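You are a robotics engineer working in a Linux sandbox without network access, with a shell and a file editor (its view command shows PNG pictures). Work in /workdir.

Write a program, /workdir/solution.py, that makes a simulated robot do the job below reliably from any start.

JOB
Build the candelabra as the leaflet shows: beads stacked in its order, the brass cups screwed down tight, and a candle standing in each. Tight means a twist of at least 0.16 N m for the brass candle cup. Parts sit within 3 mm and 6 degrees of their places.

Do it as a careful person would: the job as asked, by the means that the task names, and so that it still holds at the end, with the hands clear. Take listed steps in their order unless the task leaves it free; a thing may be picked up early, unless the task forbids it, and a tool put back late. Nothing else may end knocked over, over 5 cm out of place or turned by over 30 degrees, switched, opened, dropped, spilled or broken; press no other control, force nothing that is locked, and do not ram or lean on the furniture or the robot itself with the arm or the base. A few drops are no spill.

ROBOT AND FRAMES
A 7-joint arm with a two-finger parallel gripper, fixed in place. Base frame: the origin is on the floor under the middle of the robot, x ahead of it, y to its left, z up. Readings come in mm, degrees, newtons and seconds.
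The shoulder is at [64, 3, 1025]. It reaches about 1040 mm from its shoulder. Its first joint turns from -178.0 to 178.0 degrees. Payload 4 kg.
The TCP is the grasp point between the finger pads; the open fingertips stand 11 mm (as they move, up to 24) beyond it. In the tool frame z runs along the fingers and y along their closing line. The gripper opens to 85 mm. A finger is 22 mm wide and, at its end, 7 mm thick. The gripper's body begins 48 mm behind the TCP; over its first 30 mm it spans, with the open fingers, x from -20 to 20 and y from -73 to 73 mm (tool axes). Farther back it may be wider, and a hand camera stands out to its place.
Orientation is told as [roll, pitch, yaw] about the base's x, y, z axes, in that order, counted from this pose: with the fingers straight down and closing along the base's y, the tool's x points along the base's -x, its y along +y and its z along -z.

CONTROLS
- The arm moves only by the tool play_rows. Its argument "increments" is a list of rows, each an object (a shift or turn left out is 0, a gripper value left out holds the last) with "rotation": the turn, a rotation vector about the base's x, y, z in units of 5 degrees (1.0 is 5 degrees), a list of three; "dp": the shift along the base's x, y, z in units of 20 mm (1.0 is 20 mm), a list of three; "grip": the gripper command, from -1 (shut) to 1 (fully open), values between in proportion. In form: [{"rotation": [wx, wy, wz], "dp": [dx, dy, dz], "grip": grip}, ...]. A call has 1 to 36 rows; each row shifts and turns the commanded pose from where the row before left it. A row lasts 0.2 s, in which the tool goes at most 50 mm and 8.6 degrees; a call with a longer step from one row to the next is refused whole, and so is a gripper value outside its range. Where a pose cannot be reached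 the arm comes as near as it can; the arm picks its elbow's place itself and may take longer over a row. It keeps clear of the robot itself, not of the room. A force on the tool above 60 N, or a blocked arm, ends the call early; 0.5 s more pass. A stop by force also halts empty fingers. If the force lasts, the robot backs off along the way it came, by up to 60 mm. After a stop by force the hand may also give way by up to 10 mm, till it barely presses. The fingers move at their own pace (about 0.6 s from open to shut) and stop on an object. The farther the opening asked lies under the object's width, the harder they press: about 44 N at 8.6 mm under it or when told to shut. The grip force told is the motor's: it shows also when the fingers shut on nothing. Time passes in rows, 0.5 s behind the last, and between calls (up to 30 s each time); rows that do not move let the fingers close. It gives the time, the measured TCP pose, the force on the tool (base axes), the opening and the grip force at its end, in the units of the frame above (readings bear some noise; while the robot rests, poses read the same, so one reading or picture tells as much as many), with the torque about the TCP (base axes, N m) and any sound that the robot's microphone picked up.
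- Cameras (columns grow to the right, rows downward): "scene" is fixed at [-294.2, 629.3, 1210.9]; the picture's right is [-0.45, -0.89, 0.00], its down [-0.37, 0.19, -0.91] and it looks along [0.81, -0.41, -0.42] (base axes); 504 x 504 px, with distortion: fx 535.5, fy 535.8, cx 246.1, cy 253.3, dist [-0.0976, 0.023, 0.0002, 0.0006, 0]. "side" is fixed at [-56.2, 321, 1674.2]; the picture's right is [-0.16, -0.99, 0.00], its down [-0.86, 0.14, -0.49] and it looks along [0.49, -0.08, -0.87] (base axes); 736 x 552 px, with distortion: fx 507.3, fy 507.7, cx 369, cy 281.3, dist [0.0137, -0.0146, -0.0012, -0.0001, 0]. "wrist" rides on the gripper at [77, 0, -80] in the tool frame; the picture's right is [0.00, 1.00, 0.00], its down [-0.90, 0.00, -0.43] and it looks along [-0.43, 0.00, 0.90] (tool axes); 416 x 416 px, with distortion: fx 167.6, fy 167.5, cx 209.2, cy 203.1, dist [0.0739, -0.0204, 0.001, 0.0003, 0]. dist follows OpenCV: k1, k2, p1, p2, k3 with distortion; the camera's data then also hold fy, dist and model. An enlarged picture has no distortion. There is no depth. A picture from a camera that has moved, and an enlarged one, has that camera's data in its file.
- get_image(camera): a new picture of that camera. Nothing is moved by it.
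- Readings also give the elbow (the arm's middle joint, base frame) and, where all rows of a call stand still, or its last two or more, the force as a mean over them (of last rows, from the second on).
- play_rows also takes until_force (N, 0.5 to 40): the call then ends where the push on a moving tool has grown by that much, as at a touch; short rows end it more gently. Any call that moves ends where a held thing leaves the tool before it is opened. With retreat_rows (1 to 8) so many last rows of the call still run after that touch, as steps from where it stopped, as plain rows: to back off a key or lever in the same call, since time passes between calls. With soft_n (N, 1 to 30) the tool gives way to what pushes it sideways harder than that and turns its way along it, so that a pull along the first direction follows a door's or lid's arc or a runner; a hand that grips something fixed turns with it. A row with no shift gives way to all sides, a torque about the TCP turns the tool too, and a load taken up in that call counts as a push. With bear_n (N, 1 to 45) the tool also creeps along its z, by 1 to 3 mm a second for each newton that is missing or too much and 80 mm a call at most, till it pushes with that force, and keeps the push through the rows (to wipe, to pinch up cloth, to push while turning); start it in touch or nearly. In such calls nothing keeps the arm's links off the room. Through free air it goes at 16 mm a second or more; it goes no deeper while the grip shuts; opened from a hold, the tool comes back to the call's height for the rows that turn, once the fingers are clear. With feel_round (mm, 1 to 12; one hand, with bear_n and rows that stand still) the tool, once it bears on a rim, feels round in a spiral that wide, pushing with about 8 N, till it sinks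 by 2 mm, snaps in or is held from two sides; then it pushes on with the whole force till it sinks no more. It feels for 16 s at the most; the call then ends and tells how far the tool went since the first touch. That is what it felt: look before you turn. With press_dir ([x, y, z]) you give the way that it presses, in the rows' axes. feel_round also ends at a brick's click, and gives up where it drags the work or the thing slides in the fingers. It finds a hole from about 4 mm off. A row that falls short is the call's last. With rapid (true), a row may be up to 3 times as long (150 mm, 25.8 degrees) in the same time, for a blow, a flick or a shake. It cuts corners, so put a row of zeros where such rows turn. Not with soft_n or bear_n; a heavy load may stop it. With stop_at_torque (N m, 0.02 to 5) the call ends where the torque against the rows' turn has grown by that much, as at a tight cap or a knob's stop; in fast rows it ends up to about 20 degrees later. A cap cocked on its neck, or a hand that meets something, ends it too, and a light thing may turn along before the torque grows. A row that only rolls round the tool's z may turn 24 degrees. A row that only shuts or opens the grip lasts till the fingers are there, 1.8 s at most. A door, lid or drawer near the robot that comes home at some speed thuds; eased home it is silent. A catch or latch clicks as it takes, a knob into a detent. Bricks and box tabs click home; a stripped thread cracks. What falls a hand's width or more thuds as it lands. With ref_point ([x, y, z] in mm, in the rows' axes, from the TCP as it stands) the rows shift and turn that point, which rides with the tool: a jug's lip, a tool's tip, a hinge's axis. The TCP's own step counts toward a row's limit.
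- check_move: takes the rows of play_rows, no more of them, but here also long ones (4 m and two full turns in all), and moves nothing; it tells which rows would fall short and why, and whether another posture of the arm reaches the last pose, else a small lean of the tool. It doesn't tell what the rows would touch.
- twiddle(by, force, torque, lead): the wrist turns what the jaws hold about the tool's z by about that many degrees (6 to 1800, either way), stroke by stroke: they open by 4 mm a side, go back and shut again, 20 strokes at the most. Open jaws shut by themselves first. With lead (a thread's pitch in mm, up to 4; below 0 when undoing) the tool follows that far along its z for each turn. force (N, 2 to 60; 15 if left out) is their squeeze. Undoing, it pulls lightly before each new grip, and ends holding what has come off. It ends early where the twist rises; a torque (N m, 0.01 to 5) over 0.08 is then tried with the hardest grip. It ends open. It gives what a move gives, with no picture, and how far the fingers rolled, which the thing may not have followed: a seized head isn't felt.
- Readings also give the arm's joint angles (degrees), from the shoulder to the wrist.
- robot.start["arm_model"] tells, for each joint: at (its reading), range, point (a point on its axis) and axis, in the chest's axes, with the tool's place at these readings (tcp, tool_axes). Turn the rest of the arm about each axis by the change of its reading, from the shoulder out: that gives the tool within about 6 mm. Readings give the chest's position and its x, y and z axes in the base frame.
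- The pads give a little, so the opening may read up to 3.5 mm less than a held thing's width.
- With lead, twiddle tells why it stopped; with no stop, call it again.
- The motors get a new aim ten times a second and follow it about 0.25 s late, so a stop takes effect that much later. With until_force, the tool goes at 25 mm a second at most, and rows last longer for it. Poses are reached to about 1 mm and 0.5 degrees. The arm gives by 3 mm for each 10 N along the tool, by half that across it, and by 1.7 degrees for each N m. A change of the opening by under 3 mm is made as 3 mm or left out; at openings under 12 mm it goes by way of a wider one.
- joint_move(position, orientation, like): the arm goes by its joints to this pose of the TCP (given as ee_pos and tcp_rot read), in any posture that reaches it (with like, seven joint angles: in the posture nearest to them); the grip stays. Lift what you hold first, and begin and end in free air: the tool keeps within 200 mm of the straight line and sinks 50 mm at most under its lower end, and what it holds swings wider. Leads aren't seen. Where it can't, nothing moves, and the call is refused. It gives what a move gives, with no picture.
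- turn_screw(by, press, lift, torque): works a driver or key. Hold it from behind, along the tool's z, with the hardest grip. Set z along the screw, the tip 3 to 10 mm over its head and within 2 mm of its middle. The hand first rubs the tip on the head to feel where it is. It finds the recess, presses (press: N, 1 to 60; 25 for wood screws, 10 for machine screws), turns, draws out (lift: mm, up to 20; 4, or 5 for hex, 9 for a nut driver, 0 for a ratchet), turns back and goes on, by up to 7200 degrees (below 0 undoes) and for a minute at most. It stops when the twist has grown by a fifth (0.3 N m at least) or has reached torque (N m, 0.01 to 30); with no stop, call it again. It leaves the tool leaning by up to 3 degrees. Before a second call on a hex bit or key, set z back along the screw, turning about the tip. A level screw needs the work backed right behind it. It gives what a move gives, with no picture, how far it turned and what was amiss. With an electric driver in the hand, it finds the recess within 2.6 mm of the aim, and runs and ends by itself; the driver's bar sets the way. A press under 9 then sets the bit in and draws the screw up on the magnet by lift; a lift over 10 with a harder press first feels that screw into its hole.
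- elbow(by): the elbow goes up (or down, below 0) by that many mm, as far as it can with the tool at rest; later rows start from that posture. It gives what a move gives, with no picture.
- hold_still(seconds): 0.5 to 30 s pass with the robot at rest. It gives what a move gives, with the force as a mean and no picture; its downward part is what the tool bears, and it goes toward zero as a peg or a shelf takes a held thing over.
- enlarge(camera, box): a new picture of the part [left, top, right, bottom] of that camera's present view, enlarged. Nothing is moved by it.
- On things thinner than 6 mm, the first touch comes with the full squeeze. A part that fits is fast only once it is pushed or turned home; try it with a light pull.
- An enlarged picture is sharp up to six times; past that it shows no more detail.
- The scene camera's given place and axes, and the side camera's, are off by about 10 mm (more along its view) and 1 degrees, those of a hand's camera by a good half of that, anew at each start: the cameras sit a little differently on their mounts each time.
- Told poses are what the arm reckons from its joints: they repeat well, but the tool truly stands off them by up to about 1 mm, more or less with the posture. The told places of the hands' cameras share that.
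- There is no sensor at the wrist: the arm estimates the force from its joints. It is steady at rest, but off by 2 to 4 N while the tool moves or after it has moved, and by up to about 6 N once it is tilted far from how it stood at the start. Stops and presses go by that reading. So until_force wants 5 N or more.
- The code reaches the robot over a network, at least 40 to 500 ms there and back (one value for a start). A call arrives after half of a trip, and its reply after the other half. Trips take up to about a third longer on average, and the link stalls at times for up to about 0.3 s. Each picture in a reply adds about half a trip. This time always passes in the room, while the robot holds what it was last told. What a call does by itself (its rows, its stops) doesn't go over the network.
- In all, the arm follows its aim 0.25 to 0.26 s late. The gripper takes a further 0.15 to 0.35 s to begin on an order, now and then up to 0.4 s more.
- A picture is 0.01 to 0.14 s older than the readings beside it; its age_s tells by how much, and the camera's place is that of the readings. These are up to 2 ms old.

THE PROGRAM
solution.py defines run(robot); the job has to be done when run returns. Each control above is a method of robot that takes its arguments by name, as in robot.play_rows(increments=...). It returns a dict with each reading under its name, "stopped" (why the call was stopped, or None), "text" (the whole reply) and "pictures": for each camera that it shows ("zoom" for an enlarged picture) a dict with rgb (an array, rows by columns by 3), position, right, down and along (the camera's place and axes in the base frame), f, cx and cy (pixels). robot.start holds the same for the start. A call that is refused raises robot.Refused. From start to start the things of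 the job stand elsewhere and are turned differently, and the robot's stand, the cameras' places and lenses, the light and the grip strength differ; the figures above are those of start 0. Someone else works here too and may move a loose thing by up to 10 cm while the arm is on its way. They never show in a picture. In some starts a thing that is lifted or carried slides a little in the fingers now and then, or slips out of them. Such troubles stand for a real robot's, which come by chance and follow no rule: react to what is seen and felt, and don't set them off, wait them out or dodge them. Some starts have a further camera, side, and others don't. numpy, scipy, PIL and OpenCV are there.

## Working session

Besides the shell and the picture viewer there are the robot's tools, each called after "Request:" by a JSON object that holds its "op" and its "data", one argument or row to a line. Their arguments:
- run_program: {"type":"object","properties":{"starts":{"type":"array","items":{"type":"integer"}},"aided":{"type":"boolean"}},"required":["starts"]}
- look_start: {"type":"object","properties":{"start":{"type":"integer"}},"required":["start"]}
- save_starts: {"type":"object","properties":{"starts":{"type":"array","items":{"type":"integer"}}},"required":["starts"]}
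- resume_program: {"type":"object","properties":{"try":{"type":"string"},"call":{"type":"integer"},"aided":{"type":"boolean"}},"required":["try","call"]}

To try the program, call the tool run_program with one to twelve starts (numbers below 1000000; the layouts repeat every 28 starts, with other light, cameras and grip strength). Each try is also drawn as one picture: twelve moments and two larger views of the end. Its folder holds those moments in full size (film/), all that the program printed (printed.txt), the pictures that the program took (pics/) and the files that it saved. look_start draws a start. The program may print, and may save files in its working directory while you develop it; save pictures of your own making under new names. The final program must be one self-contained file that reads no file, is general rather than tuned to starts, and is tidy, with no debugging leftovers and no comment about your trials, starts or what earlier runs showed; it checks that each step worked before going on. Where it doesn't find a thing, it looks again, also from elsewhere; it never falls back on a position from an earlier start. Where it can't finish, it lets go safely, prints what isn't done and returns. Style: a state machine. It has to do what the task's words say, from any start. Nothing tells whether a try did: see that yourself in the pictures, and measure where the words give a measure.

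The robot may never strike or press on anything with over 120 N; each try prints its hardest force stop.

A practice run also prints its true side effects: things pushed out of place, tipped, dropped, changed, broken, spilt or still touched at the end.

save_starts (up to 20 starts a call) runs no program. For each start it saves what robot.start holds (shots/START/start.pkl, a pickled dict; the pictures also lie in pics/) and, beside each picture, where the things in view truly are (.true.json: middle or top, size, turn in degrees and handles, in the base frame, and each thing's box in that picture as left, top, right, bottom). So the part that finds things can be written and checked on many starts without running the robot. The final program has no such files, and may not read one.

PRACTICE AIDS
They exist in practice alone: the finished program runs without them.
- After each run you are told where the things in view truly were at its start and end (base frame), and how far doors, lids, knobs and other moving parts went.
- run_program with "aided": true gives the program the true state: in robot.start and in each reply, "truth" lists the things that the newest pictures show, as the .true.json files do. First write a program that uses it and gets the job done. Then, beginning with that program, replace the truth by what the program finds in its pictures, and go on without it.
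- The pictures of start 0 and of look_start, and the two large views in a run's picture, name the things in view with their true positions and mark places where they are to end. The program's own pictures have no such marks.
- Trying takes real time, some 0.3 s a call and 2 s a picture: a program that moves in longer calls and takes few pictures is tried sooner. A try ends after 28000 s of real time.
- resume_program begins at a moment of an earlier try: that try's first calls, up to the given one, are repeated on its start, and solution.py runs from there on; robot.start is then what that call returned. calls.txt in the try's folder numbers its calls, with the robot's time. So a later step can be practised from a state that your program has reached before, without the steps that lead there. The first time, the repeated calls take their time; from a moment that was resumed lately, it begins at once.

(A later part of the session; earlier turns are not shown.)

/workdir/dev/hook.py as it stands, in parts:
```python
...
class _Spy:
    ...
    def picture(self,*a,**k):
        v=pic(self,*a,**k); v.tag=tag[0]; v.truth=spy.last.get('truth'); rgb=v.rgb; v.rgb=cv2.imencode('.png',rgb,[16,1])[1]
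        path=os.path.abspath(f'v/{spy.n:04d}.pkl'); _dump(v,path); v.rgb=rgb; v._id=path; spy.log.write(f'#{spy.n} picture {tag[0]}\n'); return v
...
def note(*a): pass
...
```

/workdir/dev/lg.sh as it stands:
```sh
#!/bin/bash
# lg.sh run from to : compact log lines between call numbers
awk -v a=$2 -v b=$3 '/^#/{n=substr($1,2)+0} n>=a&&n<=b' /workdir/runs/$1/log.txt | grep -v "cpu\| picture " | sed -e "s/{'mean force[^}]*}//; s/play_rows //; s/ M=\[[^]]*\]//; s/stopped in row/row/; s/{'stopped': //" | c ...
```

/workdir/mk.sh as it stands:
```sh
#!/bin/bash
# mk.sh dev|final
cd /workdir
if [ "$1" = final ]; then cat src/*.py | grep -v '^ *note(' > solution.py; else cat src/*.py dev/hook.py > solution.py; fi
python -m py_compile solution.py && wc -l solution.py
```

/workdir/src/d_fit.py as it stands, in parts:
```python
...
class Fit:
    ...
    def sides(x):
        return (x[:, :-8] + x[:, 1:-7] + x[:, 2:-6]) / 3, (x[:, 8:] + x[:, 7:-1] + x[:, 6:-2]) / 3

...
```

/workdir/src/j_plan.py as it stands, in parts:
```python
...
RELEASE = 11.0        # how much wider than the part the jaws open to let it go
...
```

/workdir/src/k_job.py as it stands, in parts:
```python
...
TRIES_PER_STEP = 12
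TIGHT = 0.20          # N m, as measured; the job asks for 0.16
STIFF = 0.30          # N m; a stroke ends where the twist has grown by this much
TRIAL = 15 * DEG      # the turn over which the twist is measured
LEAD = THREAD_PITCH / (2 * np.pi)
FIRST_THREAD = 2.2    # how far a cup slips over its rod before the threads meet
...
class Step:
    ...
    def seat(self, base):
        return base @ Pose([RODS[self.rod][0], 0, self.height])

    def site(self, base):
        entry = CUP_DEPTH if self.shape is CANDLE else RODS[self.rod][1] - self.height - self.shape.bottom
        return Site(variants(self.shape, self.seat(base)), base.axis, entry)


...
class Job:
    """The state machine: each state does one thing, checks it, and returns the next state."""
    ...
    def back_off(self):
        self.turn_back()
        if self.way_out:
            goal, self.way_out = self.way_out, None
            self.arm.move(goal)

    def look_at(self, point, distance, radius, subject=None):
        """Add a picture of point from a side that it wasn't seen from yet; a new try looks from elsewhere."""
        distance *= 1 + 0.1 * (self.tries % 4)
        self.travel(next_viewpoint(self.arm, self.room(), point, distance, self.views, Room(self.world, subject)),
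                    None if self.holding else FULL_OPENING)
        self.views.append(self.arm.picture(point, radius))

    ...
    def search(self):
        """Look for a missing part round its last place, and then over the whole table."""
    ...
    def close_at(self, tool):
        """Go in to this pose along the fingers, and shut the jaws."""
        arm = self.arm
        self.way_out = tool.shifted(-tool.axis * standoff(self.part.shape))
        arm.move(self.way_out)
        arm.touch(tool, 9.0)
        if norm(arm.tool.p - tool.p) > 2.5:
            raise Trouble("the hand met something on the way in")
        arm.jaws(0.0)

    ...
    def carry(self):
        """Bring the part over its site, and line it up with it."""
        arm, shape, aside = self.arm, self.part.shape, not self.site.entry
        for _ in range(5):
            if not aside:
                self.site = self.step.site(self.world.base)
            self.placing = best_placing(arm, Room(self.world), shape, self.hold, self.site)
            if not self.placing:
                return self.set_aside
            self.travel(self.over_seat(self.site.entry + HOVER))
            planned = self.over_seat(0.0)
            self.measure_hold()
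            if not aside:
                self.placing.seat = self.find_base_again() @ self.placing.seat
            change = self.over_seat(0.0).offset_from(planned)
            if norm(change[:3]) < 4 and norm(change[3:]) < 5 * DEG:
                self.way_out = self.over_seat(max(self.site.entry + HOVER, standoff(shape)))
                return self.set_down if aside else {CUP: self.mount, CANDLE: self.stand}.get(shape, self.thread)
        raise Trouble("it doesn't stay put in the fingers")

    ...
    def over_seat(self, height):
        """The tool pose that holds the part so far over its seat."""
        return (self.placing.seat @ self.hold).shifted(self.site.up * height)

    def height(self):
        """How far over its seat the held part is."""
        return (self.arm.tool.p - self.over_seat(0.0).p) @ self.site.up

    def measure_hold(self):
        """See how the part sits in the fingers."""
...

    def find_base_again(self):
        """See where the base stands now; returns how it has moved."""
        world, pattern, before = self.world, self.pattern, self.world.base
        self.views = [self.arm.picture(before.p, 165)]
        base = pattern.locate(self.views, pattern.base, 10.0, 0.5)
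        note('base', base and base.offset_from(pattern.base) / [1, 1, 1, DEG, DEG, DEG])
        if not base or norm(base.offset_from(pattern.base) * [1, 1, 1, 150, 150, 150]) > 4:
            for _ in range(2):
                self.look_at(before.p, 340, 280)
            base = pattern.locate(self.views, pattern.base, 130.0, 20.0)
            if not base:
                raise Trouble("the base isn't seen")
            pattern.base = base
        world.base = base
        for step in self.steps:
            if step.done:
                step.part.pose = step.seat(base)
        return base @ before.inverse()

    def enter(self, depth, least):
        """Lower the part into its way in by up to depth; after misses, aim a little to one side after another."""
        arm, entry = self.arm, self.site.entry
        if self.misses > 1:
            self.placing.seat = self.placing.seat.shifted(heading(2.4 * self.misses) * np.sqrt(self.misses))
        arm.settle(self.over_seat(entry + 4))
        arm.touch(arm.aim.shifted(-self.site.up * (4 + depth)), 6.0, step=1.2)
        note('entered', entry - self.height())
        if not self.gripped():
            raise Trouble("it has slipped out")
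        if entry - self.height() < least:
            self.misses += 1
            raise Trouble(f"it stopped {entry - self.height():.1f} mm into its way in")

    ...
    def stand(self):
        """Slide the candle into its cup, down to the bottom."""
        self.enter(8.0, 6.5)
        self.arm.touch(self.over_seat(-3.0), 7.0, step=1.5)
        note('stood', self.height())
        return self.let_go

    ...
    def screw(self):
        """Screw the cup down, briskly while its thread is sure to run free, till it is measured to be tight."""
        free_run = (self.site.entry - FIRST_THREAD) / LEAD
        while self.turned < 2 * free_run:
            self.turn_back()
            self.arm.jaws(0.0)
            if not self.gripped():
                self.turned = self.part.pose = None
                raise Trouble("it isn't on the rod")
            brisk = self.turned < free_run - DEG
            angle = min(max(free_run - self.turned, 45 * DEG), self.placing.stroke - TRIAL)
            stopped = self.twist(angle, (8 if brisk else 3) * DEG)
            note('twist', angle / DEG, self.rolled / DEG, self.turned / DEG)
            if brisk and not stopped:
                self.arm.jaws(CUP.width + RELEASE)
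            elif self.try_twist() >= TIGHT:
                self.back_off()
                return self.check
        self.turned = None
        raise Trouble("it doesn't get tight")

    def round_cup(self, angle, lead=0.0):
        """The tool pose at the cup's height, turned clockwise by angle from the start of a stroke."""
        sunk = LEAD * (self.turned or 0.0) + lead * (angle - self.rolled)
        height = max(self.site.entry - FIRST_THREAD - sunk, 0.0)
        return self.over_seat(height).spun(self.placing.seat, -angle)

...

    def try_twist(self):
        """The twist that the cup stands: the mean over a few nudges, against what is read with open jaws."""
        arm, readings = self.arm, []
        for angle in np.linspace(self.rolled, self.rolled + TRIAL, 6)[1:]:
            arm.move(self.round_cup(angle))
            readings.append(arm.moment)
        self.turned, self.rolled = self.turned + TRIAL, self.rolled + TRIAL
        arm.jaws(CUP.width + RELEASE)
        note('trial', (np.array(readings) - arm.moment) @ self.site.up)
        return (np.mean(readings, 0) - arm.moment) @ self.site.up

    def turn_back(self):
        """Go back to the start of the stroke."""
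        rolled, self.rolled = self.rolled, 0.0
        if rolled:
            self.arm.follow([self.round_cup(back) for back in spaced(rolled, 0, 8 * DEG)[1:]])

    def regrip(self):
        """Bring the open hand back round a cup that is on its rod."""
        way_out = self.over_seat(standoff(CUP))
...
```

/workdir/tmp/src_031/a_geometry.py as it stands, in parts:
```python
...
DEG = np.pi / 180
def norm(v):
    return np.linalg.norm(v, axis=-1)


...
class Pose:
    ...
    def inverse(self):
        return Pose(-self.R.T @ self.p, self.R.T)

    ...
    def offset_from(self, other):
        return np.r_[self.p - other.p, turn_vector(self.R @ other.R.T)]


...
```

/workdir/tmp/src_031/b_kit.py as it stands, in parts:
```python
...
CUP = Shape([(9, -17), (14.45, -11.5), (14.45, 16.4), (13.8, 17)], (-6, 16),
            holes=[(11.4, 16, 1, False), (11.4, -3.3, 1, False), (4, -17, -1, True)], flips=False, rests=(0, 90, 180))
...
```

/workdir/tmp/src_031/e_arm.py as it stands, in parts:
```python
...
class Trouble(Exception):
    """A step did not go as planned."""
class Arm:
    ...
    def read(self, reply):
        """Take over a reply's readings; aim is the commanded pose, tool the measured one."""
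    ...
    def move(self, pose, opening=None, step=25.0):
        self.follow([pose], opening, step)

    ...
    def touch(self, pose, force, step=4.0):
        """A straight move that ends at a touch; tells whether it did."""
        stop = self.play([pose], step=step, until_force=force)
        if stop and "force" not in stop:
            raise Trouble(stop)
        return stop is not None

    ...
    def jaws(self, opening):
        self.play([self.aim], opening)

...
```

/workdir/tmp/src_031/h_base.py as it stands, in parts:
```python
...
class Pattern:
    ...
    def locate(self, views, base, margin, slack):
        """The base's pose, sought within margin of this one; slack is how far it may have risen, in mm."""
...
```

View /workdir/runs/033_start75/film.png

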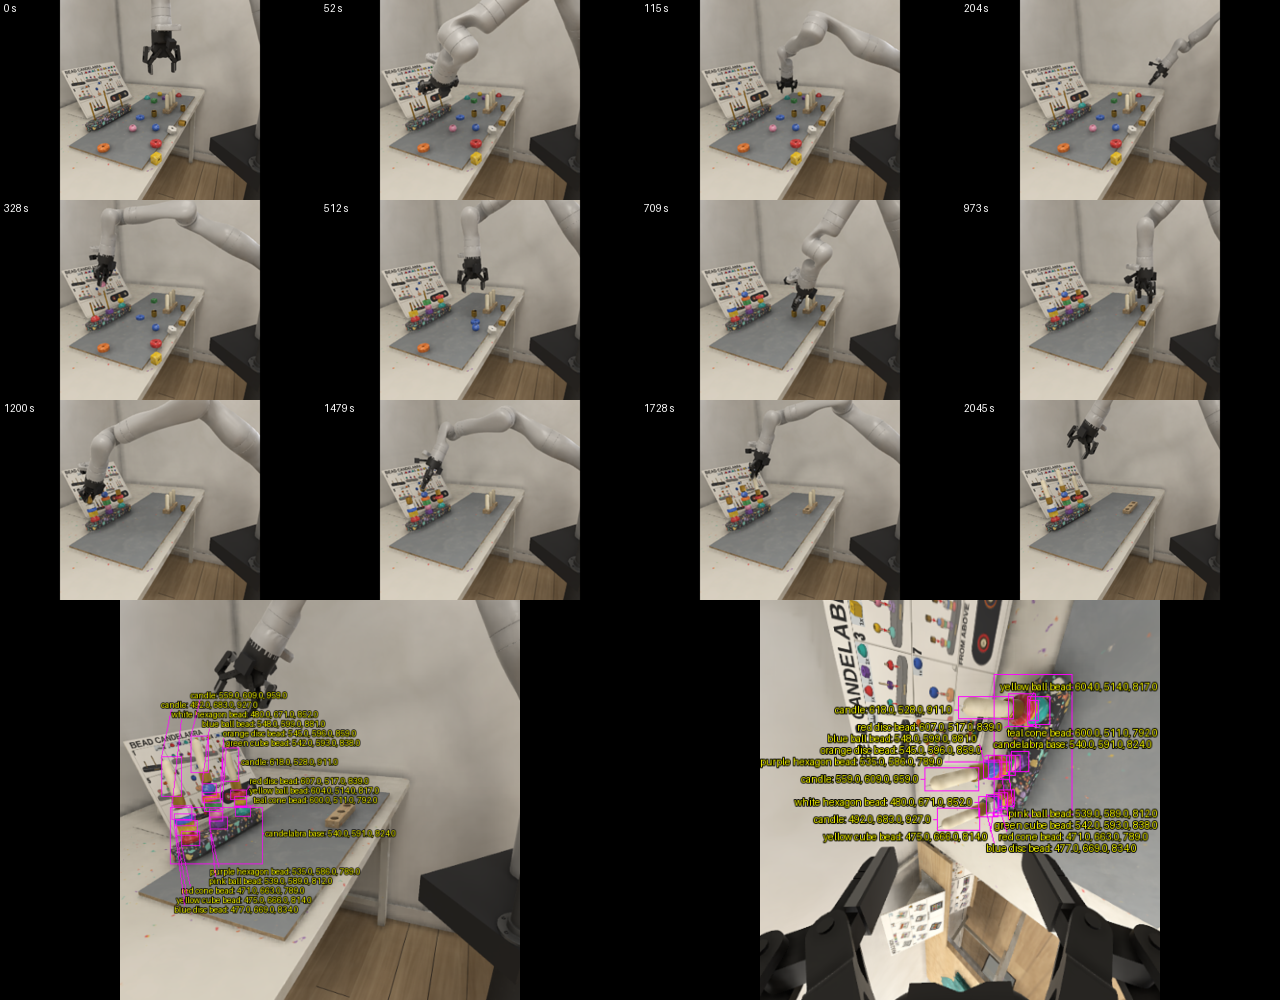

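```bash
cd /workdir; dev/lg.sh 033_start75 895 972 150 | grep -v "^#" | cut -c1-200; echo; for r in runs/033_*; do echo -n "$r "; grep -B1 "trial" $r/log.txt | grep trial | sed -e 's/.*\[//; s/\]//' | awk '{printf "%.2f ", ($1+$2+$3+$4+$5)/5}'; echo; done
```

```text
  . confirm 0.95 [549.98 197.87 805.08] [ 0.1   0.05  0.04  0.11 -0.   -0.  ]
--- carry candle on the tall rod (call 900, t 1888.2)
  . held 35 0.76 [-0.2  0.1 -0.2  0. ] 38 0.8 [0.1 0.1 0.1 0.7] 35 0.76 [-0.3  0.1 -0.3 -0. ] 39 0.83 [ 5.9  0.1  5.9 12.3]
  . base None
--- stand candle on the tall rod (call 907, t 1901.8)
  . entered 9.52
  . stood -3.89
--- let_go candle on the tall rod (call 911, t 1914.6)
--- check candle on the tall rod (call 913, t 1917.8)
  . seated 0.0 [ 0.   -0.    0.    0.02  0.02 -0.  ]
  . seated 0.03 [-0.   -0.07 -1.96  0.53  0.    0.  ]
  . seated 0.02 [ 0.01 -0.06 -2.08  0.51  0.12 -0.  ]
  . seated 0.02 [ 0.05 -0.11  1.16  0.8   0.36 -0.  ]
  . seated 0.02 [ 0.05 -0.11  1.16  0.8   0.36 -0.  ]
!!! it isn't at its place
--- recover candle on the tall rod (call 920, t 1927.7)
--- look candle on the tall rod (call 920, t 1927.7)
--- search candle on the tall rod (call 920, t 1927.7)
  . stock candle 0.75 111.09 [518.9  398.34 758.87] [0.99 0.12 0.04]
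--- look candle on the tall rod (call 924, t 1933.2)
  . stock candle 0.65 80.67 [508.51 397.42 758.48] [ 0.99  0.1  -0.01]
--- pick candle on the tall rod (call 928, t 1942.0)
  . grasp 0.3 80.0 [  0.   -20.22  32.63] 0.0
  . confirm 0.65 [509.17 397.58 758.52] [ 0.65  0.16  0.04 -0.26 -0.1   0.  ]
--- carry candle on the tall rod (call 934, t 1958.7)
  . held 19 0.52 [ 0.3 -0.2  1.4  2.8] 59 0.82 [15.2  0.2 -3.3 -1.2] 68 0.89 [16.   0.2 -4.4 -0.5] 68 0.89 [16.1  0.2 -4.5 -0.5]
--- set_aside candle on the tall rod (call 936, t 1963.9)
--- put_down candle on the tall rod (call 936, t 1963.9)
--- let_go candle on the tall rod (call 939, t 1981.7)
--- recover candle on the tall rod (call 941, t 1984.6)
--- look candle on the tall rod (call 941, t 1984.6)
  . stock candle 0.5 42.79 [174.46 521.5  758.67] [-0.  1.  0.]
--- pick candle on the tall rod (call 946, t 1992.2)
  . grasp 1.07 70.0 [  0.   -16.85  31.13] 20.3
  . confirm 0.63 [174.12 520.2  757.87] [-0.34 -1.3  -0.8  -0.03 -1.16  0.  ]
--- carry candle on the tall rod (call 953, t 2009.2)
  . held 24 0.58 [-0.7 -0.1 -1.7 -3.5] 32 0.59 [-5.  -0.1  0.7 -3.6] 56 0.86 [-11.6  -0.2   1.    0. ] 57 0.86 [-11.8  -0.2   1.2  -0. ]
  . base [-0.57 -0.55  0.06  0.    0.    0.18]
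  . held 48 0.8 [-0.2  0.1 -0.2  0. ] 51 0.86 [-1.4  0.1  0.6 -0.1] 51 0.87 [-0.6  0.1 -0.1  0.2] 52 0.88 [-0.6  0.1 -0.1  0.2]
  . base [-0.46 -0.86  0.06  0.    0.    0.07]
--- stand candle on the tall rod (call 959, t 2018.8)
  . entered 8.25
  . stood 3.15
--- let_go candle on the tall rod (call 963, t 2029.1)
--- check candle on the tall rod (call 965, t 2032.2)
  . seated 0.8 [ 0.19  0.44  0.05 -0.82  1.53 -0.  ]
--- choose candle on the tall rod (call 966, t 2032.2)
--- inspect None (call 966, t 2032.2)
  . seated 0.25 [ 0.18  0.67 -0.62 -3.87  1.22 -0.  ]
  . seated 0.78 [ 0.21 -0.02  4.32 -0.2   0.51 -0.  ]
  . seated 0.82 [-0.06  0.49  2.32 -0.91  0.24  0.  ]
  . seated 0.48 [ 0.54 -0.07  1.05 -1.06  0.97 -0.  ]
  . seated 0.39 [ 0.41  0.07 -4.16 -0.13  0.57  0.  ]
  . seated 0.81 [ 1.1   0.48  0.39 -1.24  1.9   0.  ]
--- leave None (call 971, t 2042.0)

runs/033_start56 0.24 0.23 0.02 0.12 0.36 
runs/033_start57 0.25 0.34 0.12 0.11 0.24 
runs/033_start59 0.24 0.30 0.37 
runs/033_start61 0.07 0.13 0.08 0.21 0.08 0.08 0.40 0.21 
runs/033_start62 0.04 0.05 -0.05 -0.01 0.40 0.19 0.15 0.17 0.37 0.02 0.10 0.20 0.32 
runs/033_start66 0.16 0.06 0.19 0.37 0.20 0.26 0.30 
runs/033_start70 0.00 0.11 0.28 0.05 -0.07 0.32 0.09 0.19 0.38 
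runs/033_start71 0.21 0.07 0.15 0.30 0.22 
runs/033_start74 0.06 0.11 0.26 0.16 0.29 0.22 
runs/033_start75 0.01 0.04 0.11 0.30 0.02 -0.03 -0.02 -0.11 0.13 -0.01 0.01 0.06 0.09 0.05 0.31 -0.00 -0.07 -0.03 0.17 0.23 
runs/033_start79 0.49 0.10 -0.03 0.24 0.24 
runs/033_start80 0.00 0.07 0.42 0.05 0.15 0.01 0.55 0.17 0.37 
```

```bash
cd /workdir; dev/lg.sh 033_start75 900 913 200; cat > dev/t36.py <<'E'
import re,sys,glob,numpy as np
for d in sorted(sum([glob.glob(f'/workdir/runs/{a}') for a in sys.argv[1:]],[])):
    out=[];cur=None;g=0;sounds=set()
    for l in open(d+'/log.txt'):
        if l.startswith('--- mount'): cur=[]; out.append(cur)
        m=re.search(r' g=([\d.]+)',l)
        if m: g=max(g,float(m[1]))
        m=re.search(r"'(sound|heard)[^']*': ([^}]*)",l)
        if m: sounds.add(m[2][:30])
        if l.startswith('  . twist'): a,r,t=map(float,l.split()[2:5]); last=f'{t:.0f}'+('!' if abs(a-r)>0.5 else '')
        if l.startswith('  . trial'): cur.append(f"{last}:{np.array(l.split('[')[1].split(']')[0].split(),float).mean():.2f}")
    print(d[-7:],g,sounds or '',' | '.join(' '.join(c) for c in out))
E
python dev/t36.py '032_*' '033_*'; grep -oh "'[a-z ]*':" runs/033_*/log.txt | sort | uniq -c | sort -rn | head -20
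```

```text
#900 3 t=1888.2 p=[554.7, 188.3, 873.3] r=[-0.2, 49.9, -62.2] F=[-0.4, 1.2, -1.1] w=21.6 g=43.0 q=[-15, 60, -28, 68, -21, 78, 122]  
--- carry candle on the tall rod (call 900, t 1888.2)
#901 24 t=1894.2 p=[561.2, 611.2, 1033.4] r=[0.1, 39.3, -136.0] F=[-1.2, -0.8, -0.1] w=21.6 g=42.3 q=[58, 43, 12, 58, -4, 40, -6]  
  . held 35 0.76 [-0.2  0.1 -0.2  0. ] 38 0.8 [0.1 0.1 0.1 0.7] 35 0.76 [-0.3  0.1 -0.3 -0. ] 39 0.83 [ 5.9  0.1  5.9 12.3]
  . base None
#904 11 t=1899.0 p=[468.6, 467.5, 984.6] r=[-28.7, 25.9, 179.4] F=[-0.9, 0.0, -0.4] w=21.6 g=42.9 q=[56, 24, 11, 101, -22, 18, -23]  
#906 5 t=1901.8 p=[356.0, 565.1, 943.9] r=[0.0, 54.9, -174.2] F=[-0.4, -2.2, 0.9] w=21.6 g=42.5 q=[118, 61, 68, 86, -4, 38, -72]  
--- stand candle on the tall rod (call 907, t 1901.8)
#908 19 t=1907.8 p=[557.2, 609.3, 1017.3] r=[0.4, 39.0, -135.6] F=[-2.6, -1.4, 0.6] w=21.6 g=42.6 q=[59, 43, 14, 61, -6, 38, -5]  
#909 1 t=1908.9 p=[557.7, 608.9, 1017.0] r=[0.4, 39.7, -135.6] F=[-2.9, -0.1, 1.4] w=21.6 g=42.9 q=[59, 43, 14, 62, -6, 36, -5]  
#910 10 t=1911.7 p=[556.2, 607.0, 1003.7] r=[0.7, 39.4, -135.4] F=[-2.7, -2.7, 0.5] w=21.6 g=42.5 q=[60, 43, 14, 64, -6, 35, -5]  {'until_force': 6.0}
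  . entered 9.52
#911 10 t=1914.6 p=[553.9, 603.8, 989.5] r=[0.5, 39.3, -135.6] F=[-4.3, -1.9, 2.2] w=21.6 g=42.1 q=[59, 43, 13, 66, -6, 32, -5]  {'until_force': 7.0}
  . stood -3.89
--- let_go candle on the tall rod (call 911, t 1914.6)
#912 1 t=1916.1 p=[555.1, 604.6, 988.4] r=[0.5, 39.3, -135.6] F=[-1.5, -1.8, 0.3] w=33.1 g=0.0 q=[59, 44, 13, 66, -6, 32, -5]  
#913 4 t=1917.8 p=[566.5, 615.9, 1076.5] r=[0.4, 39.4, -135.6] F=[-1.1, -1.2, -0.2] w=33.1 g=0.2 q=[58, 43, 13, 50, -6, 48, -5]  
--- check candle on the tall rod (call 913, t 1917.8)
start30 35.4  149!:0.04 592!:0.05 641!:-0.03 1427:0.03 1456!:0.35 | 176!:-0.01 885!:-0.05 909!:-0.02 1434:0.19 1468!:0.35 | 696!:-0.05 880!:0.03 1416!:-0.04 1451!:0.21
start32 36.8  277!:-0.02 871!:0.01 1427:0.18 1457!:0.36 | 1468!:0.49 | 878!:0.12 1427:0.04 1463!:0.35
start44 33.7  1464!:0.10 1481!:0.16 1497!:0.26 | 1460!:0.27 | 1466!:0.33
start45 45.6  1199!:-0.03 1427:0.06 1459!:0.44 | 1466!:0.45 | 1466!:0.39
start48 43.9  163!:0.03 915!:-0.05 1427!:0.01 1463!:0.39 | 777!:0.15 1427:0.08 1463!:0.47 | 959!:0.07 1427:0.01 1467!:0.41
start49 42.8 {"'thud'"} 1458!:0.24 | 1455!:0.12 1472!:0.28 | 215!:0.10 1408!:-0.01 1462!:0.21
start50 26.0  1186!:0.02 1427:-0.13 1459!:0.34 | 1464!:0.35 | 1461!:0.19 1479!:0.31
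start53 33.5  1464!:0.36 | 794!:0.08 1427:0.03 1467!:0.34 | 1053!:0.08 1427:0.07 1471!:0.42
start54 39.7  1462!:0.40 | 1462!:0.27 | 1427:-0.06 1472!:0.40
start55 26.6  1431!:0.15 1451!:0.16 1468!:0.35 | 1453!:0.14 1471!:0.26 | 1461!:0.28
start56 27.5  1463!:0.24 | 1464!:0.23 | 587!:0.02 1427:0.12 1470!:0.36
start57 23.5  1459!:0.25 | 1470:0.34 | 135!:0.12 1427:0.11 1471!:0.24
start59 27.5 {"'thud'"} 1456!:0.24 | 1465!:0.30 | 1459!:0.37
start61 32.6 {"'thud'"} 937!:0.07 1307!:0.13 1427:0.08 1458!:0.21 | 306!:0.08 1427:0.08 1462!:0.40 | 1466!:0.21
start62 27.5  172!:0.04 579!:0.05 1328!:-0.05 1433:-0.01 1468!:0.40 | 1470:0.19 1492!:0.15 1510!:0.17 1531!:0.37 | 833!:0.02 1427:0.10 1481!:0.20 1497!:0.32
start66 24.7  565!:0.16 1427:0.06 1458!:0.19 1483!:0.37 | 1466!:0.20 1483!:0.26 | 1470:0.30
start70 39.7  818!:0.00 1427:0.11 1457!:0.28 | 1064!:0.05 1427:-0.07 1462!:0.32 | 953!:0.09 1427:0.19 1455!:0.38
start71 21.5  1470:0.21 | 496!:0.07 1441:0.15 1475!:0.30 | 1427:0.22
start74 29.6  731!:0.06 1466:0.11 1482!:0.26 | 1465!:0.16 1488!:0.29 | 1469!:0.22
start75 43.7 {"'thud'"} 235!:0.01 595!:0.04 1427:0.11 1472!:0.30 | 280!:0.02 358!:-0.03 435!:-0.02 600:-0.11 766:0.13 856:-0.01 1020:0.01 1335:0.06 1395:0.09 1455:0.05 1478!:0.31 | 1033!:-0.00 1267!:-0.07 1432:-0.03 1476!:0.17 1492!:0.23
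start79 43.8 {"'thud'"} 1462!:0.49 | 449!:0.10 1427:-0.03 1465!:0.24 | 1453!:0.24
start80 37.7  1004!:0.00 1427:0.07 1456!:0.42 | 189!:0.05 845!:0.15 1427:0.01 1480!:0.55 | 1436!:0.17 1469!:0.37
   1270 'mean force':
    183 'by':
    152 'stopped':
     36 'position':
     36 'orientation':
     36 'like':
      4 'heard':
```

```bash
cd /workdir; cat > dev/t37.py <<'E'
import re,sys,glob,numpy as np
np.set_printoptions(precision=3,suppress=True,linewidth=200)
free=[];tight=[]
for d in sorted(sum([glob.glob(f'/workdir/runs/{a}') for a in sys.argv[1:]],[])):
    M=[]
    if d.endswith('75'): continue
    for l in open(d+'/log.txt'):
        m=re.search(r' M=(\[.*?\]) w=(\S+) g=(\S+)',l)
        if m: M.append(eval(m[1])+[float(m[3])])
        if l.startswith('  . twist'): t=float(l.split()[4])
        if l.startswith('  . trial'): (free if t<1400 else tight if t>1455 else []).append(np.array(M[-6:]))
F=np.array(free)[:,:,2]; print(len(F),'mean',F.mean(0),'std',F.std(0)); print(np.corrcoef(F.T))
T=np.array(tight); print(len(T),T[:,:,2].mean(0),T[:,:,2].std(0)); print(np.corrcoef(T[:,:,2].T))
g=T[:,2,3]
for lo,hi in ((15,23),(23,28),(28,35),(35,50)):
    k=(g>lo)&(g<=hi); print(lo,hi,k.sum(),T[k][:,:,2].mean(0),T[k][:,:5,2].mean(1).std().round(3))
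E
python dev/t37.py '031_*' '032_*' '033_*'; dev/lg.sh 033_start71 478 500 10 >/dev/null; awk '/^--- mount cup on the tall/{f=1} f' runs/033_start71/log.txt | awk '/^--- check/{exit} 1' | tail -16 | sed -e "s/{'mean force[^}]*}//; s/play_rows //; s/ q=\[[^]]*\]//" | cut -c1-200
```

```text
46 mean [0.06  0.056 0.041 0.035 0.026 0.007] std [0.142 0.134 0.137 0.127 0.126 0.118]
[[1.    0.766 0.729 0.669 0.614 0.687]
 [0.766 1.    0.701 0.62  0.63  0.668]
 [0.729 0.701 1.    0.715 0.596 0.725]
 [0.669 0.62  0.715 1.    0.836 0.828]
 [0.614 0.63  0.596 0.836 1.    0.888]
 [0.687 0.668 0.725 0.828 0.888 1.   ]]
93 [0.274 0.302 0.319 0.316 0.312 0.005] [0.15  0.169 0.182 0.187 0.185 0.126]
[[1.    0.765 0.672 0.646 0.572 0.743]
 [0.765 1.    0.857 0.741 0.625 0.754]
 [0.672 0.857 1.    0.824 0.644 0.629]
 [0.646 0.741 0.824 1.    0.779 0.679]
 [0.572 0.625 0.644 0.779 1.    0.716]
 [0.743 0.754 0.629 0.679 0.716 1.   ]]
15 23 16 [ 0.244  0.227  0.219  0.224  0.198 -0.023] 0.151
23 28 25 [ 0.25   0.266  0.271  0.29   0.285 -0.005] 0.077
28 35 24 [0.259 0.296 0.314 0.288 0.306 0.009] 0.179
35 50 28 [0.326 0.381 0.425 0.418 0.408 0.026] 0.141
  . twist 47.4 47.4 1382.4
#507 1 t=1003.6 p=[651.3, 320.4, 932.3] r=[-0.3, 10.3, -137.6] F=[1.3, 1.7, -1.5] M=[-0.07, 0.07, 0.07] w=40.1 g=0.0  
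#508 6 t=1005.5 p=[652.4, 320.4, 930.7] r=[-0.3, 10.3, -90.0] F=[1.9, -0.5, -1.6] M=[0.09, 0.12, 0.14] w=40.1 g=0.1  
#509 1 t=1006.7 p=[652.4, 319.8, 931.9] r=[-0.2, 10.4, -90.0] F=[2.0, 0.1, 0.3] M=[0.02, 0.02, 0.06] w=28.8 g=20.5  
#510 15 t=1010.7 p=[651.0, 320.5, 931.9] r=[-0.2, 10.5, -134.9] F=[2.5, -0.9, -0.7] M=[0.26, 0.14, 0.26] w=28.8 g=20.7  {'stop_at_torque': 0.3}
  . twist 45.0 45.0 1427.4
#511 1 t=1011.5 p=[651.0, 320.5, 931.9] r=[-0.2, 10.5, -138.0] F=[1.5, 0.4, -0.3] M=[0.12, 0.12, 0.36] w=28.3 g=20.9  
#512 1 t=1012.3 p=[650.9, 320.6, 931.9] r=[-0.3, 10.5, -141.0] F=[0.8, -1.7, -0.2] M=[0.11, 0.08, 0.42] w=28.3 g=21.0  
#513 1 t=1013.1 p=[650.9, 320.8, 931.9] r=[-0.1, 10.2, -144.1] F=[2.8, 0.4, -1.3] M=[0.3, 0.2, 0.33] w=28.3 g=20.5  
#514 1 t=1013.8 p=[650.8, 320.8, 931.9] r=[-0.2, 10.2, -147.2] F=[3.5, 0.8, -0.8] M=[0.42, 0.32, 0.3] w=28.3 g=20.3  
#515 1 t=1014.6 p=[650.7, 320.8, 931.8] r=[-0.2, 10.4, -150.1] F=[0.7, 3.9, 1.9] M=[-0.14, -0.08, 0.22] w=28.3 g=21.1  
#516 1 t=1015.8 p=[650.3, 320.2, 931.0] r=[-0.2, 10.3, -150.2] F=[-0.3, 0.5, -1.4] M=[-0.03, -0.16, 0.11] w=40.1 g=0.0  
  . trial [0.25 0.31 0.22 0.19 0.11]
#517 8 t=1018.0 p=[652.1, 319.3, 931.8] r=[-0.1, 10.1, -90.3] F=[0.2, -0.9, -1.5] M=[0.25, 0.0, 0.17] w=40.1 g=0.0  
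#518 2 t=1019.0 p=[652.2, 319.7, 979.5] r=[-0.1, 10.1, -90.5] F=[-1.2, -1.2, -1.4] M=[0.26, -0.14, 0.09] w=40.1 g=0.1  
    cpu 0.3
```

```bash
cd /workdir; for r in runs/03[123]_*; do echo -n "${r:5:3}_${r: -2}: "; grep -B1 "\. stood" $r/log.txt | awk '/^#/{t=($0 ~ /force on the tool/)?"T":"-"} /stood/{printf "%s%s ", $3, t}'; echo -n " | "; done; echo; grep -c "base None" runs/03[123]_*/log.txt | grep -v ":0"; grep -h "\. base \[" runs/03[23]_*/log.txt | grep -v mount | sed -e 's/.*\[//; s/\]//' | awk '{d=sqrt($1*$1+$2*$2+$3*$3+6.85*($4*$4+$5*$5+$6*$6)); if (d>3) print d, $0}'
```

```text
031_30:  | 031_32:  | 031_35: 0.79T -0.04- 0.34-  | 031_36: 1.03- 1.74T 0.53-  | 031_37: 1.03- 0.41- 0.14-  | 031_39: 1.5T 0.89- 1.88T  | 031_40: 1.29- 0.72- 1.3-  | 031_41: 0.45- 0.64- 0.28-  | 031_44:  | 031_45:  | 031_48:  | 031_49: -1.26- -1.16- 1.7-  | 032_30: 0.43- 1.1- 0.61-  | 032_32: 1.96- 1.44T 0.83-  | 032_44: 0.85- 1.76- 1.19-  | 032_45: 0.48- 0.42- 0.14-  | 032_48: 1.39T 0.14- 1.28T  | 032_49: 1.84T 1.68- 0.72-  | 032_50: 1.27T 1.23T 1.05T  | 032_53: 0.89- 0.33- 1.85-  | 032_54: 0.39- 0.91- 0.89-  | 032_55: 0.63- 1.18- 0.18-  | 033_56: 0.31- 0.73- 0.4T  | 033_57: 1.09T 0.59- 0.83-  | 033_59: 1.32- 0.81- 0.71T  | 033_61: 0.23- 1.44- 3.59T  | 033_62: 0.46- 0.98- 0.7-  | 033_66: 0.75- 0.43- 0.32-  | 033_70: 1.01- 0.79- 0.76-  | 033_71: 1.02T 1.57T 1.39T  | 033_74: 1.04- 1.62- 0.83-  | 033_75: 0.35- -0.1- -3.89- 3.15T  | 033_79: 1.16- 1.09T 0.56-  | 033_80: 0.1- -0.19- 0.16-  | 
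runs/033_start75/log.txt:1
3.23841  0.96  1.08 -0.51  0.01  0.    1.09
4.44822 0.67 1.14 0.24 0.01 0.02 1.62
```

```bash
cd /workdir; python - <<'E'
def sub(f,a,b,n=1):
    s=open(f).read(); assert s.count(a)==n,(f,a,s.count(a)); open(f,'w').write(s.replace(a,b))
J='src/k_job.py'
sub(J,'TIGHT = 0.20          # N m, as measured; the job asks for 0.16','TIGHT = 0.18          # N m, as measured; the job asks for 0.16')
sub(J,'''        arm, shape, aside = self.arm, self.part.shape, not self.site.entry
        for _ in range(5):
''','''        arm, shape, aside, sought = self.arm, self.part.shape, not self.site.entry, False
        for _ in range(6):
''')
sub(J,'''            planned = self.over_seat(0.0)
            self.measure_hold()
            if not aside:
                self.placing.seat = self.find_base_again() @ self.placing.seat
''','''            planned, base = self.over_seat(0.0), self.world.base
            self.measure_hold()
            if not (aside or self.glance_at_base() or sought):
                self.seek_base()
                sought = True
                continue
            self.placing.seat = self.world.base @ base.inverse() @ self.placing.seat
''')
s=open(J).read(); a=s.index('    def find_base_again(self):'); b=s.index('    def enter(self, depth, least):')
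s=s[:a]+'''    def glance_at_base(self):
        """Measure the base anew from where the hand is; tells whether it was seen about where it stood."""
        pattern = self.pattern
        self.views = [self.arm.picture(self.world.base.p, 165)]
        base = pattern.locate(self.views, pattern.base, 10.0, 0.5)
        note('base', base and base.offset_from(pattern.base) / [1, 1, 1, DEG, DEG, DEG])
        if not base or norm(base.offset_from(pattern.base) * [1, 1, 1, 150, 150, 150]) > 4:
            return False
        self.update_base(base)
        return True

    def seek_base(self):
        """Find the base again from two more sides."""
        for _ in range(2):
            self.look_at(self.world.base.p, 340, 280)
        base = self.pattern.locate(self.views, self.pattern.base, 130.0, 20.0)
        if not base:
            raise Trouble("the base isn't seen")
        self.pattern.base = base
        self.update_base(base)

    def update_base(self, base):
        self.world.base = base
        for step in self.steps:
            if step.done:
                step.part.pose = step.seat(base)

'''+s[b:]
open(J,'w').write(s)
sub(J,'''        self.arm.touch(self.over_seat(-3.0), 7.0, step=1.5)
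        note('stood', self.height())
''','''        if not self.arm.touch(self.over_seat(-8.0), 7.0, step=1.5):
            raise Trouble("it doesn't meet the bottom of its cup")
        note('stood', self.height())
''')
sub(J,'''        """Screw the cup down, briskly while its thread is sure to run free, till it is measured to be tight."""
        free_run = (self.site.entry - FIRST_THREAD) / LEAD
''','''        """Screw the cup down, briskly while its thread is sure to run free, till two strokes in a row find it tight."""
        free_run, proofs = (self.site.entry - FIRST_THREAD) / LEAD, 0
''')
sub(J,'''            brisk = self.turned < free_run - DEG
            angle = min(max(free_run - self.turned, 45 * DEG), self.placing.stroke - TRIAL)
''','''            brisk = self.turned < free_run - DEG and not proofs
            angle = min(free_run - self.turned if brisk else 0.0, self.placing.stroke - TRIAL)
            angle = max(angle, 15 * DEG if proofs else 45 * DEG)
''')
sub(J,'''                self.arm.jaws(CUP.width + RELEASE)
            elif self.try_twist() >= TIGHT:
                self.back_off()
''','''                self.arm.jaws(CUP.width + RELEASE)
                continue
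            proofs = proofs + 1 if self.try_twist() >= TIGHT else 0
            if proofs == 2:
                self.back_off()
''')
s=open(J).read(); a=s.index('    def try_twist(self):'); b=s.index('    def turn_back(self):')
s=s[:a]+'''    def try_twist(self):
        """The twist that the cup stands: the mean over a few nudges, against the same nudges with open jaws."""
        def mean_twist():
            readings = []
            for pose in nudges:
                arm.move(pose)
                readings.append(arm.moment @ self.site.up)
            note('nudges', np.array(readings))
            return np.mean(readings)

        arm = self.arm
        start, *nudges = (self.round_cup(self.rolled + angle) for angle in np.linspace(0, TRIAL, 7))
        gripping = mean_twist()
        self.turned, self.rolled = self.turned + TRIAL, self.rolled + TRIAL
        arm.jaws(CUP.width + RELEASE)
        arm.move(start)
        return gripping - mean_twist()

'''+s[b:]
open(J,'w').write(s)
sub(J,'''        if norm(arm.tool.p - tool.p) > 2.5:
            raise Trouble("the hand met something on the way in")''','''        if norm(arm.tool.p - tool.p) > 2.5:
            raise Trouble("the hand didn't get all the way in")''')
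E
cat > dev/t36.py <<'E'
import re,sys,glob,numpy as np
for d in sorted(sum([glob.glob(f'/workdir/runs/{a}') for a in sys.argv[1:]],[])):
    cur=[];out=[cur];g=0;sounds=set();first=None
    for l in open(d+'/log.txt'):
        if l.startswith('--- mount'): cur=[]; out.append(cur)
        m=re.search(r' g=([\d.]+)',l)
        if m: g=max(g,float(m[1]))
        m=re.search(r"'(sound|heard)[^']*': ([^}]*)",l)
        if m: sounds.add(m[2][:30])
        if l.startswith('  . twist'): a,r,t=map(float,l.split()[2:5]); last=f'{t:.0f}'+('!' if abs(a-r)>0.5 else '')
        if l.startswith('  . nudges'):
            x=np.array(l.split('[')[1].split(']')[0].split(),float).mean()
            if first is None: first=x
            else: cur.append(f"{last}:{first-x:.2f}".replace('0.','.')); first=None
    print(d[-3:],g,*sounds,' | '.join(' '.join(c) for c in out if c))
E
cat > dev/extra.py <<'E'
_tt=Job.try_twist; _n=[0]
def _try(self,_tt=_tt,_n=_n):
    x=_tt(self); _n[0]+=x>0.18; print(round(x,2),end=' ')
    return x if _n[0]>14 else 0.0
Job.try_twist=_try
def _chk(self): return self.leave
_chk.__name__='check'; Job.check=_chk
E
ls runs/032_start45/s | grep screw; ./mk.sh dev
```

```text
0308_screw.pkl
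0382_screw.pkl
0470_screw.pkl
2240 solution.py
```

```bash
cd /workdir; echo /workdir/runs/032_start45/s/0308_screw.pkl > dev/resume.txt; grep -n "^308\|^ *308" runs/032_start45/calls.txt | cut -c1-150; grep "^#308" runs/032_start45/log.txt | cut -c1-100
```

```text
308:308 543.0 s play_rows
#308 play_rows 1 t=543.0 p=[563.6, 359.2, 886.7] r=[-0.1, 0.0, -168.9] F=[0.9, 0.6, 0.1] M=[-0.03, 0
```

Request:
{"op": "resume_program", "data": {
  "try": "032_start45",
  "call": 308,
  "aided": true
}}

```text
start 45: the program ran to its end; ended at 919 s after 333 calls; force stops 0; side effects: none; picture: runs/034_start45/film.png
truly, at the start (base frame, mm): candelabra base middle [545.0, 456.0, 827.0], turned 101.0 degrees; teal cone bead middle [748.0, 280.0, 761.0], turned -19.0 degrees; yellow ball bead middle [606.0, 218.0, 763.0], turned -129.0 degrees; red disc bead middle [421.0, 307.0, 757.0], turned 136.0 degrees; purple hexagon bead middle [664.0, 193.0, 759.0], turned -36.0 degrees; pink ball bead middle [176.0, 616.0, 763.0], turned -102.0 degrees; green cube bead middle [504.0, 144.0, 762.0], turned 54.0 degrees; orange disc bead middle [269.0, 464.0, 757.0], turned -87.0 degrees; blue ball bead middle [327.0, 605.0, 763.0], turned 145.0 degrees; red cone bead middle [579.0, 24.0, 759.0], turned 27.0 degrees; yellow cube bead middle [267.0, 375.0, 762.0], turned 19.0 degrees; blue disc bead middle [434.0, 171.0, 756.0], turned -152.0 degrees; white hexagon bead middle [225.0, 535.0, 759.0], turned 47.0 degrees; candle middle [463.0, 266.0, 805.0], turned -44.0 degrees; candle middle [502.0, 228.0, 805.0], turned -44.0 degrees; candle middle [542.0, 189.0, 805.0], turned -44.0 degrees
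truly, at the end (base frame, mm): candelabra base middle [544.0, 457.0, 827.0], turned 100.0 degrees; teal cone bead middle [562.0, 359.0, 793.0], turned 3.0 degrees; yellow ball bead middle [561.0, 358.0, 819.0], turned -65.0 degrees; red disc bead middle [561.0, 359.0, 841.0], turned 72.0 degrees; purple hexagon bead middle [544.0, 457.0, 791.0], turned 40.0 degrees; pink ball bead middle [544.0, 456.0, 815.0], turned -138.0 degrees; green cube bead middle [544.0, 457.0, 842.0], turned 101.0 degrees; orange disc bead middle [544.0, 457.0, 863.0], turned -94.0 degrees; blue ball bead middle [544.0, 456.0, 885.0], turned 123.0 degrees; red cone bead middle [526.0, 555.0, 793.0], turned 44.0 degrees; yellow cube bead middle [526.0, 555.0, 818.0], turned 10.0 degrees; blue disc bead middle [526.0, 555.0, 839.0], turned 9.0 degrees; white hexagon bead middle [526.0, 555.0, 857.0], turned 41.0 degrees; candle middle [463.0, 267.0, 805.0], turned -44.0 degrees; candle middle [503.0, 228.0, 805.0], turned -44.0 degrees; candle middle [542.0, 190.0, 805.0], turned -44.0 degrees
-0.07 0.12 0.45 0.56 0.47 0.54 0.55 0.54 0.44 0.42 0.39 0.5 0.49 0.36 0.43 0.46 0.44 0.51 Not done: cup on the short rod, cup on the medium rod, cup on the tall rod, candle on the short rod, candle on the medium rod, candle on the tall rod
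t 919.0 calls 641 cpu 2
```

```bash
cd /workdir; grep -c heard runs/034_start45/log.txt; grep nudges runs/034_start45/log.txt | head -12; rm dev/extra.py
```

```text
0
  . nudges [-0.08 -0.21  0.08  0.03 -0.07  0.06]
  . nudges [-0.07  0.11  0.15 -0.09  0.08  0.04]
  . nudges [0.12 0.02 0.14 0.29 0.05 0.14]
  . nudges [-0.06  0.04  0.15 -0.08  0.   -0.01]
  . nudges [0.45 0.45 0.49 0.45 0.41 0.53]
  . nudges [ 0.06 -0.08  0.03  0.08 -0.12  0.11]
  . nudges [0.58 0.45 0.68 0.43 0.54 0.46]
  . nudges [ 0.02  0.07 -0.16 -0.04 -0.09  0.01]
  . nudges [0.34 0.53 0.66 0.4  0.33 0.3 ]
  . nudges [-0.07 -0.06 -0.04  0.04 -0.04 -0.08]
  . nudges [0.55 0.62 0.75 0.42 0.73 0.33]
  . nudges [ 0.09  0.01  0.    0.17 -0.16  0.03]
```

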